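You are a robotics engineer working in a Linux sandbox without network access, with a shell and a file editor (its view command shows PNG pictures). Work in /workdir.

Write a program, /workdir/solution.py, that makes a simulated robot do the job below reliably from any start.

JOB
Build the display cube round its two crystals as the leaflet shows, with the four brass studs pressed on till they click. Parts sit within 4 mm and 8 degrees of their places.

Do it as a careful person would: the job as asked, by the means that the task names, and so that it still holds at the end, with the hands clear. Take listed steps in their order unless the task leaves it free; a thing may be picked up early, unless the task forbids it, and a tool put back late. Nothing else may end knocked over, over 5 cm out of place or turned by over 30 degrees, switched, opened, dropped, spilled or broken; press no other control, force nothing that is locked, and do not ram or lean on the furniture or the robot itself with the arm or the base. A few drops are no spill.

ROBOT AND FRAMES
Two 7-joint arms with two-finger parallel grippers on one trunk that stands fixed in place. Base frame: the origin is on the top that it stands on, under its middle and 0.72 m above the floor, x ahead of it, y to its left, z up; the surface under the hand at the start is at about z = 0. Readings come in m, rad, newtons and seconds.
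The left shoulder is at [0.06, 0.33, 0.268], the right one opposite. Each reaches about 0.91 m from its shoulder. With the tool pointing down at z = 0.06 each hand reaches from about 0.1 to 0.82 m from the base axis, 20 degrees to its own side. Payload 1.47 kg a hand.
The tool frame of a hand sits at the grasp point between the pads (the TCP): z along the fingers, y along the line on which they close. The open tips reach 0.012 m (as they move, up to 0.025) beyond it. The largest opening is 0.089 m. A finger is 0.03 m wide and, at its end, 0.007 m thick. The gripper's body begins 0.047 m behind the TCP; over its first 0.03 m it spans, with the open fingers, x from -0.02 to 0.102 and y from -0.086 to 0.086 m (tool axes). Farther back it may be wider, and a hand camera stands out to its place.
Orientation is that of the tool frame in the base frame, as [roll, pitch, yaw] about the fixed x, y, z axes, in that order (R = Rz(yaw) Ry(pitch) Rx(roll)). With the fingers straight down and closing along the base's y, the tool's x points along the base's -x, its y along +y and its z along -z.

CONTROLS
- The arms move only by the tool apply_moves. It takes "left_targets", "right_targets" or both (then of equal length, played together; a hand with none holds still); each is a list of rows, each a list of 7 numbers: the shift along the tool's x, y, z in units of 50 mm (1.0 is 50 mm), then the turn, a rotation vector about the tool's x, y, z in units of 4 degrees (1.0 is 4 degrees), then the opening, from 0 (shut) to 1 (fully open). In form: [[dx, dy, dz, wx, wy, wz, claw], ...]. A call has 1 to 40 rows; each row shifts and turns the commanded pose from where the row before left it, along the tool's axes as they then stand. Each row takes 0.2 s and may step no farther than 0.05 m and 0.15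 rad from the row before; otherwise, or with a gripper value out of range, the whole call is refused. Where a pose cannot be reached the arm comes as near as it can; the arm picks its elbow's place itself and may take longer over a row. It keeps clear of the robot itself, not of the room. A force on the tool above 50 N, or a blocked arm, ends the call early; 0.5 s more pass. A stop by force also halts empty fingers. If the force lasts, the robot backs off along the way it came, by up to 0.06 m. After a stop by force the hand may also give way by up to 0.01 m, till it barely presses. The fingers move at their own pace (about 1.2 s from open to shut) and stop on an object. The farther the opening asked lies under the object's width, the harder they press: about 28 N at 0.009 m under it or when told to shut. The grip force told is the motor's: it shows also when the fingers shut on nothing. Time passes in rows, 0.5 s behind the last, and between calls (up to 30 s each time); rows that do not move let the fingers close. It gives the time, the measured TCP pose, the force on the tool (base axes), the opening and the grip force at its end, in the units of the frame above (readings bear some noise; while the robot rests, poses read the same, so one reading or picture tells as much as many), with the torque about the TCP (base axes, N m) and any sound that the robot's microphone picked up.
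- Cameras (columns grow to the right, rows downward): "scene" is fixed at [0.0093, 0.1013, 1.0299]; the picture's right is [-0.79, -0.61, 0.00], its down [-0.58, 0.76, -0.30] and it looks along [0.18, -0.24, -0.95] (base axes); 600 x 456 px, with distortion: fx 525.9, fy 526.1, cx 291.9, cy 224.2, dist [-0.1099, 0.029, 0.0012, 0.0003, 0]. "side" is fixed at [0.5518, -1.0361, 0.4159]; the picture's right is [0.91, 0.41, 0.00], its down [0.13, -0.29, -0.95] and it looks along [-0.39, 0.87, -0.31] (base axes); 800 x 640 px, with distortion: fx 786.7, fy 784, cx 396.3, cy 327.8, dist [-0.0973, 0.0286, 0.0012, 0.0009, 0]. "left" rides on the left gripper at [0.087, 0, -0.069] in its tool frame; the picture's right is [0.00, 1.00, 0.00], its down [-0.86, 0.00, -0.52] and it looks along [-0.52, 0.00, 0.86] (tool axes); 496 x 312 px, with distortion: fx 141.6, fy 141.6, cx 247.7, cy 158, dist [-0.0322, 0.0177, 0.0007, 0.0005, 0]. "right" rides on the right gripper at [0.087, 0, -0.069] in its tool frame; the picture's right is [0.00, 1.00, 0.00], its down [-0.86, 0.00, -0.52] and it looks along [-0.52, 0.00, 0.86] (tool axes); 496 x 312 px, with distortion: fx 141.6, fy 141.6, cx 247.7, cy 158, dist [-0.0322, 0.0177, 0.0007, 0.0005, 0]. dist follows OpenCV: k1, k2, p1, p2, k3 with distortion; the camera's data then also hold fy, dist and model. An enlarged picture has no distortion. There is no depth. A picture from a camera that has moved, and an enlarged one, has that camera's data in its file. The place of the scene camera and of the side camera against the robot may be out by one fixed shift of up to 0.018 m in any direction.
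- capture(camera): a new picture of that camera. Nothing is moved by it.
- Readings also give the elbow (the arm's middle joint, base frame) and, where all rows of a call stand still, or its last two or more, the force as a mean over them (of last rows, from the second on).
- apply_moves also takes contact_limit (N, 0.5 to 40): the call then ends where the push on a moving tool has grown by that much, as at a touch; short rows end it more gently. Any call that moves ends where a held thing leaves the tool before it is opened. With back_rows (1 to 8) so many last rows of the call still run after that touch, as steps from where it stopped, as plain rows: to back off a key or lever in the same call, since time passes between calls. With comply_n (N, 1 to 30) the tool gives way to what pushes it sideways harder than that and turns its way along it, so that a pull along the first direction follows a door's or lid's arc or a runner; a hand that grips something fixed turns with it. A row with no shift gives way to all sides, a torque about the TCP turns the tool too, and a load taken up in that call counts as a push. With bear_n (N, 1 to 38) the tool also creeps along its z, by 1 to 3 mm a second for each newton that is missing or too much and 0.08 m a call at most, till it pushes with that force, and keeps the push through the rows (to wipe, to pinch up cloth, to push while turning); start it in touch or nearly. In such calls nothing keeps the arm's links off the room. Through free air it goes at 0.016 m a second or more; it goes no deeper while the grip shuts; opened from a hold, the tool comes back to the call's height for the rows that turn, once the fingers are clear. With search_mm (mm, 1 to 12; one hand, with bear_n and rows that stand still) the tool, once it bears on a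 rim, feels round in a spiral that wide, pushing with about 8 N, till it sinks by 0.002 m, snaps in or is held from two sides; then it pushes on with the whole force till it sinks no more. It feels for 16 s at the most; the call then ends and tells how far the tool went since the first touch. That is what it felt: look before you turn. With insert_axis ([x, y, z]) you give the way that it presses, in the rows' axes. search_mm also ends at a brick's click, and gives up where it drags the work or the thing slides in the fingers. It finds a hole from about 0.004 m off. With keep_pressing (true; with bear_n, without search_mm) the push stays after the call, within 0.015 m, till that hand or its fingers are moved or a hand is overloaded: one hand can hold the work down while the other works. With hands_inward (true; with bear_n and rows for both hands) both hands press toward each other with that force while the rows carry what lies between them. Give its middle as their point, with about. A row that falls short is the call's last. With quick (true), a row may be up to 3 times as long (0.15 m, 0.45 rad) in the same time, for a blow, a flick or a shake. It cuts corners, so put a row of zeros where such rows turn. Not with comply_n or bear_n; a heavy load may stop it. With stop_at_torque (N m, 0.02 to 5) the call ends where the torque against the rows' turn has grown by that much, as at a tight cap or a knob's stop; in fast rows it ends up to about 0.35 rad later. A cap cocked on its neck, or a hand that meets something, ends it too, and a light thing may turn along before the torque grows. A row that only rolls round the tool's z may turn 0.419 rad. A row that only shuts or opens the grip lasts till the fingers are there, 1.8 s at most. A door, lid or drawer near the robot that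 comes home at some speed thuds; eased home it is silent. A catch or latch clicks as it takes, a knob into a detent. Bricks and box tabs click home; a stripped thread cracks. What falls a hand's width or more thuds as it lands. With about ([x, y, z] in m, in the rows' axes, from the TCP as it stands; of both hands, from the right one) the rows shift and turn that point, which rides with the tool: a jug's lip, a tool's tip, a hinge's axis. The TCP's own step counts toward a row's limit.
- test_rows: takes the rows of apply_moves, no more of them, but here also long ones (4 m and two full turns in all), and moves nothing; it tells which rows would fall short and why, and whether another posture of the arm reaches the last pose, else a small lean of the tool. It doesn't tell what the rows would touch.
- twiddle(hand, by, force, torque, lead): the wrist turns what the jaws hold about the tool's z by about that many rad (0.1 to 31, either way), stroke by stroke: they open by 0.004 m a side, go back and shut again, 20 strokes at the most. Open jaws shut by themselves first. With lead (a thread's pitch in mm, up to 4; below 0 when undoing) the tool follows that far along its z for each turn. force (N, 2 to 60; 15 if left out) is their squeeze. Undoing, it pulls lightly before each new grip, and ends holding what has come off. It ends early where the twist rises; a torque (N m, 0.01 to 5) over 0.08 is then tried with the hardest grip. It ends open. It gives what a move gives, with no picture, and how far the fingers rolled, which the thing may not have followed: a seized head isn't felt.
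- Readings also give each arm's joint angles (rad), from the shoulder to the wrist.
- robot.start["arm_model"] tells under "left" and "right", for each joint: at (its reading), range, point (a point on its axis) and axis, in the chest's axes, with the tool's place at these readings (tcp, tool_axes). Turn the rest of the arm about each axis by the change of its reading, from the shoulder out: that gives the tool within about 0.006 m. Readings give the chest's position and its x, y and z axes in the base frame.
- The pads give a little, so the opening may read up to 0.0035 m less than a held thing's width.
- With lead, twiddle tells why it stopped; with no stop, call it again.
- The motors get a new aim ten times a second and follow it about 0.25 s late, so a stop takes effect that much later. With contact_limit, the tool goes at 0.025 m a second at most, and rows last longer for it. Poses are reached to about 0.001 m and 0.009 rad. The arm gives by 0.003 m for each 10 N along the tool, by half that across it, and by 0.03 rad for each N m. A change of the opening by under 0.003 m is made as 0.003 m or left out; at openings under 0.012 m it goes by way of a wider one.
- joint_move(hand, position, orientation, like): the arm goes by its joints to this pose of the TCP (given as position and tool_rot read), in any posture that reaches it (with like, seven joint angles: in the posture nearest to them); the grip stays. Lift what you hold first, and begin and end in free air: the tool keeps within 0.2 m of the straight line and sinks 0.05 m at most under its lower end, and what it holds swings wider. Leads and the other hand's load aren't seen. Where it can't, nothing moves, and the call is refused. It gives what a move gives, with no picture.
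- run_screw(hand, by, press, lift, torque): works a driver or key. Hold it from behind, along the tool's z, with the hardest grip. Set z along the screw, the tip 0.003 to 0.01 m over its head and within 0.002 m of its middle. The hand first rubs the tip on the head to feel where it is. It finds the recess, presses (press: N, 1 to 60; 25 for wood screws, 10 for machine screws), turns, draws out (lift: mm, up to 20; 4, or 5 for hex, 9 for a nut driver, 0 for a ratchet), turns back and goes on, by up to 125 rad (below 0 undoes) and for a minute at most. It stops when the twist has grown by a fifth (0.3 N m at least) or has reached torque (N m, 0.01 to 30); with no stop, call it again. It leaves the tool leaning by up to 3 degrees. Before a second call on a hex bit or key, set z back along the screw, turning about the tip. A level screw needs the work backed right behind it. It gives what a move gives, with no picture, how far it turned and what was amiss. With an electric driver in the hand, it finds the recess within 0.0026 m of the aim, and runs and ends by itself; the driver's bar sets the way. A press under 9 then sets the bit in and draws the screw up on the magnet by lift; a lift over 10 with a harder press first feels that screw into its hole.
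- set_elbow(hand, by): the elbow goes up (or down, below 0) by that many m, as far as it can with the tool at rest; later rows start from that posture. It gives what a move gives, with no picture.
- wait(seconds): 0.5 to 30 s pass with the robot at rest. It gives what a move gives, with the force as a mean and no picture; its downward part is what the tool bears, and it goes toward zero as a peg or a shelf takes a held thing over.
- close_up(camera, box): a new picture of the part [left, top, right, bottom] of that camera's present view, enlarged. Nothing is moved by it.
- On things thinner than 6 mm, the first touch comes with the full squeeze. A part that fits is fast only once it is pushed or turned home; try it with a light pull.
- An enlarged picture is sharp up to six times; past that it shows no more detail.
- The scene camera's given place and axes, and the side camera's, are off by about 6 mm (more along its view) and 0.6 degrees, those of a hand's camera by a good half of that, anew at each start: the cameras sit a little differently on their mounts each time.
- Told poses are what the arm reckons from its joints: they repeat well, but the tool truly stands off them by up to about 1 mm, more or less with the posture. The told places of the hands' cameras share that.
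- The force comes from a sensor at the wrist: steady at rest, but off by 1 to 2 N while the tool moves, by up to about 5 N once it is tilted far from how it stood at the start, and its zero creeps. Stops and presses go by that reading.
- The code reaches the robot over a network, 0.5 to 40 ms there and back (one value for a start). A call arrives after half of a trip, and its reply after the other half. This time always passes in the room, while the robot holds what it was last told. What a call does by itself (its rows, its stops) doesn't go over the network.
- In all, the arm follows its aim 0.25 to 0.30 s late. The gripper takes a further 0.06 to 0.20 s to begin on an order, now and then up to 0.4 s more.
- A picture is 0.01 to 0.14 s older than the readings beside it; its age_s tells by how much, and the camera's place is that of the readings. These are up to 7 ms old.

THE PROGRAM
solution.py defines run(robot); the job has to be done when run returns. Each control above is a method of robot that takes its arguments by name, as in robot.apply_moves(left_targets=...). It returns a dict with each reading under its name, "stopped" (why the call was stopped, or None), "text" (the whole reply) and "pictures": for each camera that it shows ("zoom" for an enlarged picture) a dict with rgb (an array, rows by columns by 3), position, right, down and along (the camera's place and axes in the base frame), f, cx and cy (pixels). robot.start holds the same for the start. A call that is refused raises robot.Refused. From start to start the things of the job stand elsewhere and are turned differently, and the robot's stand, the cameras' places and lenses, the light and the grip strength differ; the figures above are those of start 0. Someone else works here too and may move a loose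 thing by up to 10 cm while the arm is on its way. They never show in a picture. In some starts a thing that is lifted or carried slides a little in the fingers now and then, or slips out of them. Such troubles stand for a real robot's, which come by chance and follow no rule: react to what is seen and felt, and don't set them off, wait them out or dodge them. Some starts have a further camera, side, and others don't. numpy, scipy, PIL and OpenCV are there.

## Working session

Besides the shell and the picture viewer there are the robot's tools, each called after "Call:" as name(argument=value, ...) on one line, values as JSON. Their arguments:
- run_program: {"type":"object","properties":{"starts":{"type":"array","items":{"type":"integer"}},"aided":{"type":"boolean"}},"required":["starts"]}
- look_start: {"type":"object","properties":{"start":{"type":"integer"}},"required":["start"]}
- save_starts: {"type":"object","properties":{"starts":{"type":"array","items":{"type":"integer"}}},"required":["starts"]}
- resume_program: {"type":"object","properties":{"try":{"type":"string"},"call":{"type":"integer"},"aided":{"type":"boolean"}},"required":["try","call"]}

Start 0 reads:
time: 0.0
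left_position: [0.39, 0.027, 0.3288]
left_tool_rot: [3.141, 0.002, 3.136]
left_force: [0.0, 0.0, 0.0]
left_ft_torque: [0.0, 0.0, 0.0]
left_finger_gap: 0.0888
left_gripper_force: 0.1
left_joint angles: [-0.595, 0.941, 2.002, 1.799, -0.848, 1.766, -1.724]
left_elbow: [0.2721, 0.416, 0.458]
right_position: [0.2144, -0.6996, 0.3219]
right_tool_rot: [3.141, 0.0, -3.142]
right_force: [0.0, 0.0, 0.0]
right_ft_torque: [0.0, 0.0, 0.0]
right_finger_gap: 0.0888
right_gripper_force: 0.0
right_joint angles: [-1.136, -0.267, -0.033, 2.047, -0.009, 1.361, 1.974]
right_elbow: [0.0471, -0.3071, 0.5639]
chest position: [-0.0001, -0.0, 0.2681]
chest axes: [[1.0, 0.0, 0.0], [0.0, 1.0, 0.0], [0.0, 0.0, 1.0]]
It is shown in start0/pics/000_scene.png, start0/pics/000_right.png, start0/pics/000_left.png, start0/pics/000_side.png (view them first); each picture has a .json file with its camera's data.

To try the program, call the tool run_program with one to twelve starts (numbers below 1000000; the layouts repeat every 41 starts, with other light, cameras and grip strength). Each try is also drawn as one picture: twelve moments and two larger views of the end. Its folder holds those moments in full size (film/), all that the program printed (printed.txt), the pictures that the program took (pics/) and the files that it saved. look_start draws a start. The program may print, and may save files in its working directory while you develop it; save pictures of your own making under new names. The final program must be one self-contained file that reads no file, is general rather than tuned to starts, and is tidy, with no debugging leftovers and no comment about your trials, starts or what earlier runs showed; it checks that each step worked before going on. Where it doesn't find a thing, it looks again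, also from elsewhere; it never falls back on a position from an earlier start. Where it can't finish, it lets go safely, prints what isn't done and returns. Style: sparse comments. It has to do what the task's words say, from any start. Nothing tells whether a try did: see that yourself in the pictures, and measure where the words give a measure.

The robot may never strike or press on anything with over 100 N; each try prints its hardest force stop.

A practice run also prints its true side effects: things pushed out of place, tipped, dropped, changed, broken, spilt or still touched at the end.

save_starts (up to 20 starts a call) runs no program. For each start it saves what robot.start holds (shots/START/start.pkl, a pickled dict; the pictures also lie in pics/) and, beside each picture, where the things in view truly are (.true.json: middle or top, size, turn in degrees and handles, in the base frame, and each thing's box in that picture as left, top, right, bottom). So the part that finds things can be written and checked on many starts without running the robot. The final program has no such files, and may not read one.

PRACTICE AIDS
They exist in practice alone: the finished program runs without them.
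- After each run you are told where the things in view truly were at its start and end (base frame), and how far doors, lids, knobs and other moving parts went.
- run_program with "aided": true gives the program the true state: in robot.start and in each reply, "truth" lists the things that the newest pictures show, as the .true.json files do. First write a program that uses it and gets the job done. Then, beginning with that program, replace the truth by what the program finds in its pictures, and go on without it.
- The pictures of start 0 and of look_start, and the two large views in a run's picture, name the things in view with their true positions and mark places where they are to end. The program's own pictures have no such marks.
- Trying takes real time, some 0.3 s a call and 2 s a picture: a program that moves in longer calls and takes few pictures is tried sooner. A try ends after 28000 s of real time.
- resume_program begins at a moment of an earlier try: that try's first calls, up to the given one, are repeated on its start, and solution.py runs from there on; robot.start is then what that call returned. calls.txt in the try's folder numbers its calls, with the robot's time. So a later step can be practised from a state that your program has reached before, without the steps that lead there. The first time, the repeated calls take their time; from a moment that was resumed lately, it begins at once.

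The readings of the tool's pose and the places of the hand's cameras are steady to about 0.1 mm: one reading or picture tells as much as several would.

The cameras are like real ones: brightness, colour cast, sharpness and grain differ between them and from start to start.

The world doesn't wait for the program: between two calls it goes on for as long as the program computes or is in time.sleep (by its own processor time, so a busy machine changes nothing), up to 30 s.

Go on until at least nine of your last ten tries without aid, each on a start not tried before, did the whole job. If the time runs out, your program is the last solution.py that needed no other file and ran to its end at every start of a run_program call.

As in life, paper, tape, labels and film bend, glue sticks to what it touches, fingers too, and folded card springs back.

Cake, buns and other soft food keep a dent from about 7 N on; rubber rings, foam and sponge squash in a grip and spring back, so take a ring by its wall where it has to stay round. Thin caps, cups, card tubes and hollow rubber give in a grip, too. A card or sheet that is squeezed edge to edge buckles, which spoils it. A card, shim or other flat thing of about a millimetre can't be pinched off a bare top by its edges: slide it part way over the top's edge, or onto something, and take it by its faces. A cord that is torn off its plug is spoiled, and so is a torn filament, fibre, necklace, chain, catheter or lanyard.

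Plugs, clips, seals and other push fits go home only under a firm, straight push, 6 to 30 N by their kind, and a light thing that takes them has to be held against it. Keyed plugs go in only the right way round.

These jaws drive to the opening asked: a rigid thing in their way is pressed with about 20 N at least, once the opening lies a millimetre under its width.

```bash
cd /workdir; ls -laR . | head -50; cat start0/pics/*.json; nproc; free -g; python3 -c "import cv2, scipy, numpy; print(cv2.__version__, scipy.__version__, numpy.__version__)"
```

```text
.:
total 16
drwxr-xr-x  4 agent agent 4096 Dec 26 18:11 .
drwxr-xr-x 22 root  root  4096 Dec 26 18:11 ..
drwxr-xr-x  2 agent agent 4096 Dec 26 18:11 pics
drwxr-xr-x  3 agent agent 4096 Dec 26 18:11 start0

./pics:
total 8
drwxr-xr-x 2 agent agent 4096 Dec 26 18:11 .
drwxr-xr-x 4 agent agent 4096 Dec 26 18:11 ..

./start0:
total 12
drwxr-xr-x 3 agent agent 4096 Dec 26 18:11 .
drwxr-xr-x 4 agent agent 4096 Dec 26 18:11 ..
drwxr-xr-x 2 agent agent 4096 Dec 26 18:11 pics

./start0/pics:
total 1608
drwxr-xr-x 2 agent agent   4096 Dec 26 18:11 .
drwxr-xr-x 3 agent agent   4096 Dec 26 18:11 ..
-rw-r--r-- 1 agent agent    272 Jan  1  1970 000_left.json
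-rw-r--r-- 1 agent agent 221893 Jan  1  1970 000_left.png
-rw-r--r-- 1 agent agent    271 Jan  1  1970 000_right.json
-rw-r--r-- 1 agent agent 258675 Jan  1  1970 000_right.png
-rw-r--r-- 1 agent agent    275 Jan  1  1970 000_scene.json
-rw-r--r-- 1 agent agent 360805 Jan  1  1970 000_scene.png
-rw-r--r-- 1 agent agent    275 Jan  1  1970 000_side.json
-rw-r--r-- 1 agent agent 770002 Jan  1  1970 000_side.png
{"position": [0.3024, 0.0276, 0.3978], "right": [0.0042, 1.0, 0.0008], "down": [0.855, -0.0039, 0.5186], "along": [0.5186, -0.0015, -0.855], "f": 141.6, "cx": 247.7, "cy": 158.0, "fy": 141.6, "dist": [-0.0322, 0.0177, 0.0007, 0.0005, 0], "model": "radial", "age_s": 0.042}{"position": [0.1272, -0.699, 0.3922], "right": [-0.0002, 1.0, 0.0011], "down": [0.856, -0.0003, 0.5169], "along": [0.5169, 0.001, -0.856], "f": 141.6, "cx": 247.7, "cy": 158.0, "fy": 141.6, "dist": [-0.0322, 0.0177, 0.0007, 0.0005, 0], "model": "radial", "age_s": 0.021}{"position": [0.0093, 0.1013, 1.0299], "right": [-0.7919, -0.6107, 0.0], "down": [-0.5822, 0.755, -0.3017], "along": [0.1842, -0.2389, -0.9534], "f": 525.9, "cx": 291.9, "cy": 224.2, "fy": 526.1, "dist": [-0.1099, 0.029, 0.0012, 0.0003, 0], "model": "radial", "age_s": 0.021}{"position": [0.5518, -1.0361, 0.4159], "right": [0.9138, 0.4061, 0.0], "down": [0.1273, -0.2865, -0.9496], "along": [-0.3856, 0.8678, -0.3135], "f": 786.7, "cx": 396.3, "cy": 327.8, "fy": 784.0, "dist": [-0.0973, 0.0286, 0.0012, 0.0009, 0], "model": "radial", "age_s": 0.03}2
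               total        used        free      shared  buff/cache   available
Mem:               3           0           3           0           0           3
Swap:              0           0           0
4.12.0 1.16.1 2.3.5
```

View /workdir/start0/pics/000_scene.png

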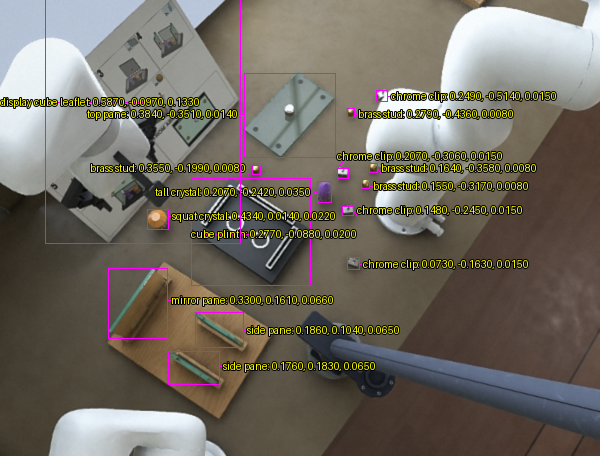

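View /workdir/start0/pics/000_side.png

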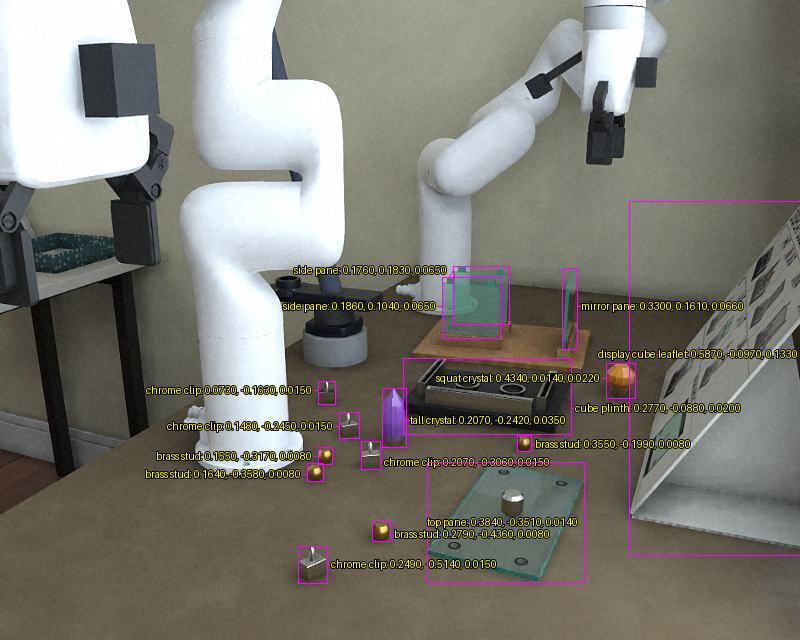

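View /workdir/start0/pics/000_left.png

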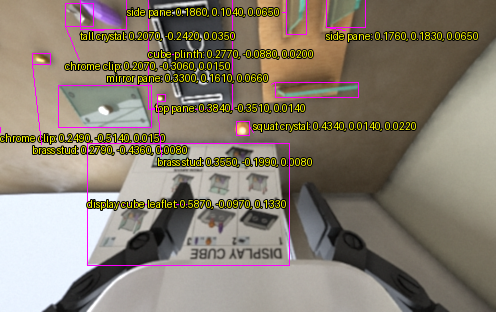

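View /workdir/start0/pics/000_right.png

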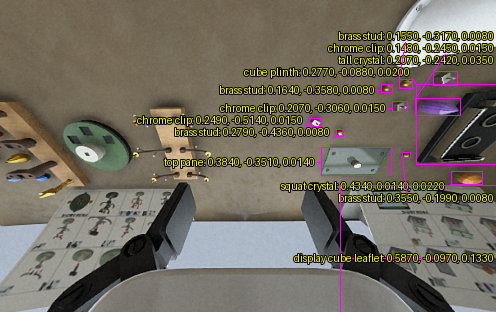

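Call:
save_starts(starts=[0,1,2,3,4,5,6,7,8,9,10,11,12,13,14,15,16,17,18,19])

```text
shots/0: start.pkl, pics/000_scene.true.json, pics/000_right.true.json, pics/000_left.true.json, pics/000_side.true.json
shots/1: start.pkl, pics/000_scene.true.json, pics/000_right.true.json, pics/000_left.true.json, pics/000_side.true.json
shots/2: start.pkl, pics/000_scene.true.json, pics/000_right.true.json, pics/000_left.true.json, pics/000_side.true.json
shots/3: start.pkl, pics/000_scene.true.json, pics/000_right.true.json, pics/000_left.true.json, pics/000_side.true.json
shots/4: start.pkl, pics/000_scene.true.json, pics/000_right.true.json, pics/000_left.true.json, pics/000_side.true.json
shots/5: start.pkl, pics/000_scene.true.json, pics/000_right.true.json, pics/000_left.true.json, pics/000_side.true.json
shots/6: start.pkl, pics/000_scene.true.json, pics/000_right.true.json, pics/000_left.true.json, pics/000_side.true.json
shots/7: start.pkl, pics/000_scene.true.json, pics/000_right.true.json, pics/000_left.true.json, pics/000_side.true.json
shots/8: start.pkl, pics/000_scene.true.json, pics/000_right.true.json, pics/000_left.true.json, pics/000_side.true.json
shots/9: start.pkl, pics/000_scene.true.json, pics/000_right.true.json, pics/000_left.true.json, pics/000_side.true.json
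shots/10: start.pkl, pics/000_scene.true.json, pics/000_right.true.json, pics/000_left.true.json, pics/000_side.true.json
shots/11: start.pkl, pics/000_scene.true.json, pics/000_right.true.json, pics/000_left.true.json, pics/000_side.true.json
shots/12: start.pkl, pics/000_scene.true.json, pics/000_right.true.json, pics/000_left.true.json, pics/000_side.true.json
shots/13: start.pkl, pics/000_scene.true.json, pics/000_right.true.json, pics/000_left.true.json, pics/000_side.true.json
shots/14: start.pkl, pics/000_scene.true.json, pics/000_right.true.json, pics/000_left.true.json, pics/000_side.true.json
shots/15: start.pkl, pics/000_scene.true.json, pics/000_right.true.json, pics/000_left.true.json, pics/000_side.true.json
shots/16: start.pkl, pics/000_scene.true.json, pics/000_right.true.json, pics/000_left.true.json, pics/000_side.true.json
shots/17: start.pkl, pics/000_scene.true.json, pics/000_right.true.json, pics/000_left.true.json, pics/000_side.true.json
shots/18: start.pkl, pics/000_scene.true.json, pics/000_right.true.json, pics/000_left.true.json, pics/000_side.true.json
shots/19: start.pkl, pics/000_scene.true.json, pics/000_right.true.json, pics/000_left.true.json, pics/000_side.true.json
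```

```bash
cd /workdir; ls -R shots | head -40; cat shots/0/pics/*scene*.true.json
```

```text
shots:
0
1
10
11
12
13
14
15
16
17
18
19
2
3
4
5
6
7
8
9

shots/0:
pics
start.pkl

shots/0/pics:
000_left.json
000_left.png
000_left.true.json
000_right.json
000_right.png
000_right.true.json
000_scene.json
000_scene.png
000_scene.true.json
000_side.json
000_side.png
000_side.true.json

{"time_s": 0.0, "things": [{"name": "cube plinth", "centre": [0.277, -0.088, 0.02], "size": [0.2, 0.136, 0.04], "yaw": -176.0, "tilt": 0, "foot_top_z": [0.0, 0.04], "box": [191, 178, 310, 285]}, {"name": "tall crystal", "centre": [0.207, -0.242, 0.035], "size": [0.029, 0.029, 0.07], "yaw": -75.0, "tilt": 0, "foot_top_z": [0.0, 0.07], "box": [317, 181, 331, 202]}, {"name": "squat crystal", "centre": [0.434, 0.014, 0.022], "size": [0.038, 0.038, 0.043], "yaw": 76.0, "tilt": 0, "foot_top_z": [0.0, 0.043], "box": [147, 209, 168, 229]}, {"name": "mirror pane", "centre": [0.33, 0.161, 0.066], "size": [0.13, 0.005, 0.112], "yaw": -83.0, "tilt": 0, "foot_top_z": [0.01, 0.122], "box": [108, 268, 167, 338]}, {"name": "side pane", "centre": [0.176, 0.183, 0.065], "size": [0.005, 0.09, 0.109], "yaw": -83.0, "tilt": 0, "foot_top_z": [0.01, 0.119], "box": [168, 351, 219, 384]}, {"name": "side pane", "centre": [0.186, 0.104, 0.065], "size": [0.005, 0.09, 0.109], "yaw": -83.0, "tilt": 0, "foot_top_z": [0.01, 0.119], "box": [195, 312, 243, 347]}, {"name": "chrome clip", "centre": [0.073, -0.163, 0.015], "size": [0.013, 0.02, 0.03], "yaw": 109.0, "tilt": 0, "foot_top_z": [0.0, 0.03], "box": [347, 257, 359, 269]}, {"name": "chrome clip", "centre": [0.148, -0.245, 0.015], "size": [0.013, 0.02, 0.03], "yaw": -45.0, "tilt": 0, "foot_top_z": [0.0, 0.03], "box": [342, 206, 353, 215]}, {"name": "chrome clip", "centre":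 [0.249, -0.514, 0.015], "size": [0.013, 0.02, 0.03], "yaw": 155.0, "tilt": 0, "foot_top_z": [0.0, 0.03], "box": [376, 90, 387, 101]}, {"name": "chrome clip", "centre": [0.207, -0.306, 0.015], "size": [0.013, 0.02, 0.03], "yaw": -58.0, "tilt": 0, "foot_top_z": [0.0, 0.03], "box": [337, 168, 348, 178]}, {"name": "top pane", "centre": [0.384, -0.351, 0.014], "size": [0.188, 0.104, 0.027], "yaw": 89.0, "tilt": 0, "foot_top_z": [0.0, 0.027], "box": [244, 73, 335, 157]}, {"name": "brass stud", "centre": [0.279, -0.436, 0.008], "size": [0.016, 0.016, 0.016], "yaw": 59.0, "tilt": 0, "foot_top_z": [0.0, 0.016], "box": [347, 108, 354, 117]}, {"name": "brass stud", "centre": [0.355, -0.199, 0.008], "size": [0.016, 0.016, 0.016], "yaw": -135.0, "tilt": 0, "foot_top_z": [0.0, 0.016], "box": [252, 165, 260, 174]}, {"name": "brass stud", "centre": [0.155, -0.317, 0.008], "size": [0.016, 0.016, 0.016], "yaw": -16.0, "tilt": 0, "foot_top_z": [0.0, 0.016], "box": [361, 179, 369, 188]}, {"name": "brass stud", "centre": [0.164, -0.358, 0.008], "size": [0.016, 0.016, 0.016], "yaw": -150.0, "tilt": 0, "foot_top_z": [0.0, 0.016], "box": [369, 163, 377, 172]}, {"name": "display cube leaflet", "centre": [0.587, -0.097, 0.133], "size": [0.42, 0.193, 0.265], "yaw": -89.0, "tilt": 0, "foot_top_z": [0.0, 0.265], "box": [45, -18, 240, 243]}]}
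```

Call:
save_starts(starts=[20,21,22,23,24,25,26,27,28,29,30,31,32,33,34,35,36,37,38,39])

```text
shots/20: start.pkl, pics/000_scene.true.json, pics/000_right.true.json, pics/000_left.true.json, pics/000_side.true.json
shots/21: start.pkl, pics/000_scene.true.json, pics/000_right.true.json, pics/000_left.true.json, pics/000_side.true.json
shots/22: start.pkl, pics/000_scene.true.json, pics/000_right.true.json, pics/000_left.true.json, pics/000_side.true.json
shots/23: start.pkl, pics/000_scene.true.json, pics/000_right.true.json, pics/000_left.true.json, pics/000_side.true.json
shots/24: start.pkl, pics/000_scene.true.json, pics/000_right.true.json, pics/000_left.true.json, pics/000_side.true.json
shots/25: start.pkl, pics/000_scene.true.json, pics/000_right.true.json, pics/000_left.true.json, pics/000_side.true.json
shots/26: start.pkl, pics/000_scene.true.json, pics/000_right.true.json, pics/000_left.true.json, pics/000_side.true.json
shots/27: start.pkl, pics/000_scene.true.json, pics/000_right.true.json, pics/000_left.true.json, pics/000_side.true.json
shots/28: start.pkl, pics/000_scene.true.json, pics/000_right.true.json, pics/000_left.true.json, pics/000_side.true.json
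shots/29: start.pkl, pics/000_scene.true.json, pics/000_right.true.json, pics/000_left.true.json, pics/000_side.true.json
shots/30: start.pkl, pics/000_scene.true.json, pics/000_right.true.json, pics/000_left.true.json, pics/000_side.true.json
shots/31: start.pkl, pics/000_scene.true.json, pics/000_right.true.json, pics/000_left.true.json, pics/000_side.true.json
shots/32: start.pkl, pics/000_scene.true.json, pics/000_right.true.json, pics/000_left.true.json, pics/000_side.true.json
shots/33: start.pkl, pics/000_scene.true.json, pics/000_right.true.json, pics/000_left.true.json, pics/000_side.true.json
shots/34: start.pkl, pics/000_scene.true.json, pics/000_right.true.json, pics/000_left.true.json, pics/000_side.true.json
shots/35: start.pkl, pics/000_scene.true.json, pics/000_right.true.json, pics/000_left.true.json, pics/000_side.true.json
shots/36: start.pkl, pics/000_scene.true.json, pics/000_right.true.json, pics/000_left.true.json, pics/000_side.true.json
shots/37: start.pkl, pics/000_scene.true.json, pics/000_right.true.json, pics/000_left.true.json, pics/000_side.true.json
shots/38: start.pkl, pics/000_scene.true.json, pics/000_right.true.json, pics/000_left.true.json, pics/000_side.true.json
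shots/39: start.pkl, pics/000_scene.true.json, pics/000_right.true.json, pics/000_left.true.json, pics/000_side.true.json
```

```bash
cd /workdir; cat > /tmp/a.py <<'E'
import pickle, numpy as np, json, cv2
d=pickle.load(open('shots/0/start.pkl','rb'))
for k,v in d.items():
    if k=='pictures':
        for c,p in v.items(): print(c,{a:(b if a!='rgb' else b.shape) for a,b in p.items()})
    else: print(k,repr(v)[:3000])
ims=[]
for s in range(12):
    im=cv2.imread(f'shots/{s}/pics/000_scene.png'); print(im.shape)
    ims.append(cv2.resize(im,(600,456)))
cv2.imwrite('/tmp/m.png',np.vstack([np.hstack(ims[i*3:i*3+3]) for i in range(4)]))
E
python3 /tmp/a.py
```

```text
stopped None
text 'time: 0.0\nleft_position: [0.39, 0.027, 0.3288]\nleft_tool_rot: [3.141, 0.002, 3.136]\nleft_force: [0.0, 0.0, 0.0]\nleft_ft_torque: [0.0, 0.0, 0.0]\nleft_finger_gap: 0.0888\nleft_gripper_force: 0.1\nleft_joint angles: [-0.595, 0.941, 2.002, 1.799, -0.848, 1.766, -1.724]\nleft_elbow: [0.2721, 0.416, 0.458]\nright_position: [0.2144, -0.6996, 0.3219]\nright_tool_rot: [3.141, 0.0, -3.142]\nright_force: [0.0, 0.0, 0.0]\nright_ft_torque: [0.0, 0.0, 0.0]\nright_finger_gap: 0.0888\nright_gripper_force: 0.0\nright_joint angles: [-1.136, -0.267, -0.033, 2.047, -0.009, 1.361, 1.974]\nright_elbow: [0.0471, -0.3071, 0.5639]\nchest position: [-0.0001, -0.0, 0.2681]\nchest axes: [[1.0, 0.0, 0.0], [0.0, 1.0, 0.0], [0.0, 0.0, 1.0]]'
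time 0.0
left_position [0.39, 0.027, 0.3288]
left_tool_rot [3.141, 0.002, 3.136]
left_force [0.0, 0.0, 0.0]
left_ft_torque [0.0, 0.0, 0.0]
left_finger_gap 0.0888
left_gripper_force 0.1
left_joint angles [-0.595, 0.941, 2.002, 1.799, -0.848, 1.766, -1.724]
left_elbow [0.2721, 0.416, 0.458]
right_position [0.2144, -0.6996, 0.3219]
right_tool_rot [3.141, 0.0, -3.142]
right_force [0.0, 0.0, 0.0]
right_ft_torque [0.0, 0.0, 0.0]
right_finger_gap 0.0888
right_gripper_force 0.0
right_joint angles [-1.136, -0.267, -0.033, 2.047, -0.009, 1.361, 1.974]
right_elbow [0.0471, -0.3071, 0.5639]
chest position [-0.0001, -0.0, 0.2681]
chest axes [[1.0, 0.0, 0.0], [0.0, 1.0, 0.0], [0.0, 0.0, 1.0]]
scene {'position': array([0.0093, 0.1013, 1.0299]), 'right': array([-0.7919, -0.6107,  0.    ]), 'down': array([-0.5822,  0.755 , -0.3017]), 'along': array([ 0.1842, -0.2389, -0.9534]), 'f': 525.9, 'cx': 291.9, 'cy': 224.2, 'fy': 526.1, 'dist': array([-0.1099,  0.029 ,  0.0012,  0.0003,  0.    ]), 'model': 'radial', 'age_s': 0.021, 'rgb': (456, 600, 3)}
right {'position': array([ 0.1272, -0.699 ,  0.3922]), 'right': array([-2.0e-04,  1.0e+00,  1.1e-03]), 'down': array([ 8.560e-01, -3.000e-04,  5.169e-01]), 'along': array([ 0.5169,  0.001 , -0.856 ]), 'f': 141.6, 'cx': 247.7, 'cy': 158.0, 'fy': 141.6, 'dist': array([-0.0322,  0.0177,  0.0007,  0.0005,  0.    ]), 'model': 'radial', 'age_s': 0.021, 'rgb': (312, 496, 3)}
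left {'position': array([0.3024, 0.0276, 0.3978]), 'right': array([4.2e-03, 1.0e+00, 8.0e-04]), 'down': array([ 0.855 , -0.0039,  0.5186]), 'along': array([ 0.5186, -0.0015, -0.855 ]), 'f': 141.6, 'cx': 247.7, 'cy': 158.0, 'fy': 141.6, 'dist': array([-0.0322,  0.0177,  0.0007,  0.0005,  0.    ]), 'model': 'radial', 'age_s': 0.042, 'rgb': (312, 496, 3)}
side {'position': array([ 0.5518, -1.0361,  0.4159]), 'right': array([0.9138, 0.4061, 0.    ]), 'down': array([ 0.1273, -0.2865, -0.9496]), 'along': array([-0.3856,  0.8678, -0.3135]), 'f': 786.7, 'cx': 396.3, 'cy': 327.8, 'fy': 784.0, 'dist': array([-0.0973,  0.0286,  0.0012,  0.0009,  0.    ]), 'model': 'radial', 'age_s': 0.03, 'rgb': (640, 800, 3)}
arm_model {'left': {'at': [-0.59463, 0.94143, 2.00137, 1.79909, -0.84858, 1.7668, -1.72508], 'range': [[-3.05433, 3.05433], [-2.02458, 2.05949], [-3.05433, 3.05433], [-0.05236, 3.15905], [-3.05433, 3.05433], [-1.65806, 3.10669], [-3.05433, 3.05433]], 'point': [[0.06, 0.33, 0.0], [0.06, 0.33, 0.0], [0.2562, 0.4627, 0.1725], [0.2722, 0.4159, 0.1902], [0.3781, 0.1023, 0.3075], [0.3781, 0.1023, 0.3075], [0.3897, 0.0271, 0.2106]], 'axis': [[0.0, 0.0, -1.0], [-0.5602, 0.8284, 0.0], [-0.6697, -0.4528, -0.5887], [0.677, -0.0462, -0.7346], [-0.1459, 0.9698, -0.1955], [0.9888, 0.1492, 0.002], [-0.0021, 0.0004, 1.0]], 'slides': [False, False, False, False, False, False, False], 'tcp': [0.39, 0.0271, 0.0608], 'tool_axes': [[-1.0, 0.0045, -0.0021], [0.0045, 1.0, -0.0004], [0.0021, -0.0004, -1.0]]}, 'right': {'at': [-1.13673, -0.26704, -0.03351, 2.04762, -0.00908, 1.36066, 1.97467], 'range': [[-3.05433, 3.05433], [-2.02458, 2.05949], [-3.05433, 3.05433], [-0.05236, 3.15905], [-3.05433, 3.05433], [-1.65806, 3.10669], [-3.05433, 3.05433]], 'point': [[0.06, -0.33, 0.0], [0.06, -0.33, 0.0], [0.0275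, -0.2599, 0.2827], [0.0472, -0.3065, 0.2965], [0.1844, -0.6297, 0.3009], [0.1844, -0.6297, 0.3009], [0.2143, -0.6996, 0.2039]], 'axis': [[0.0, 0.0, 1.0], [0.9073, 0.4205, 0.0], [-0.111, 0.2394, 0.9646], [0.9204, 0.391, 0.0088], [0.3841, -0.8995, -0.2084], [0.9197, 0.3927, 0.0], [0.0, -0.0002, -1.0]], 'slides': [False, False, False, False, False, False, False], 'tcp': [0.2143, -0.6997, 0.0541], 'tool_axes': [[-1.0, 0.0003, 0.0], [0.0003, 1.0, -0.0002], [0.0, -0.0002, -1.0]]}}
(456, 600, 3)
(456, 600, 3)
(456, 600, 3)
(456, 600, 3)
(456, 600, 3)
(456, 600, 3)
(456, 600, 3)
(456, 600, 3)
(456, 600, 3)
(456, 600, 3)
(456, 600, 3)
(456, 600, 3)
```

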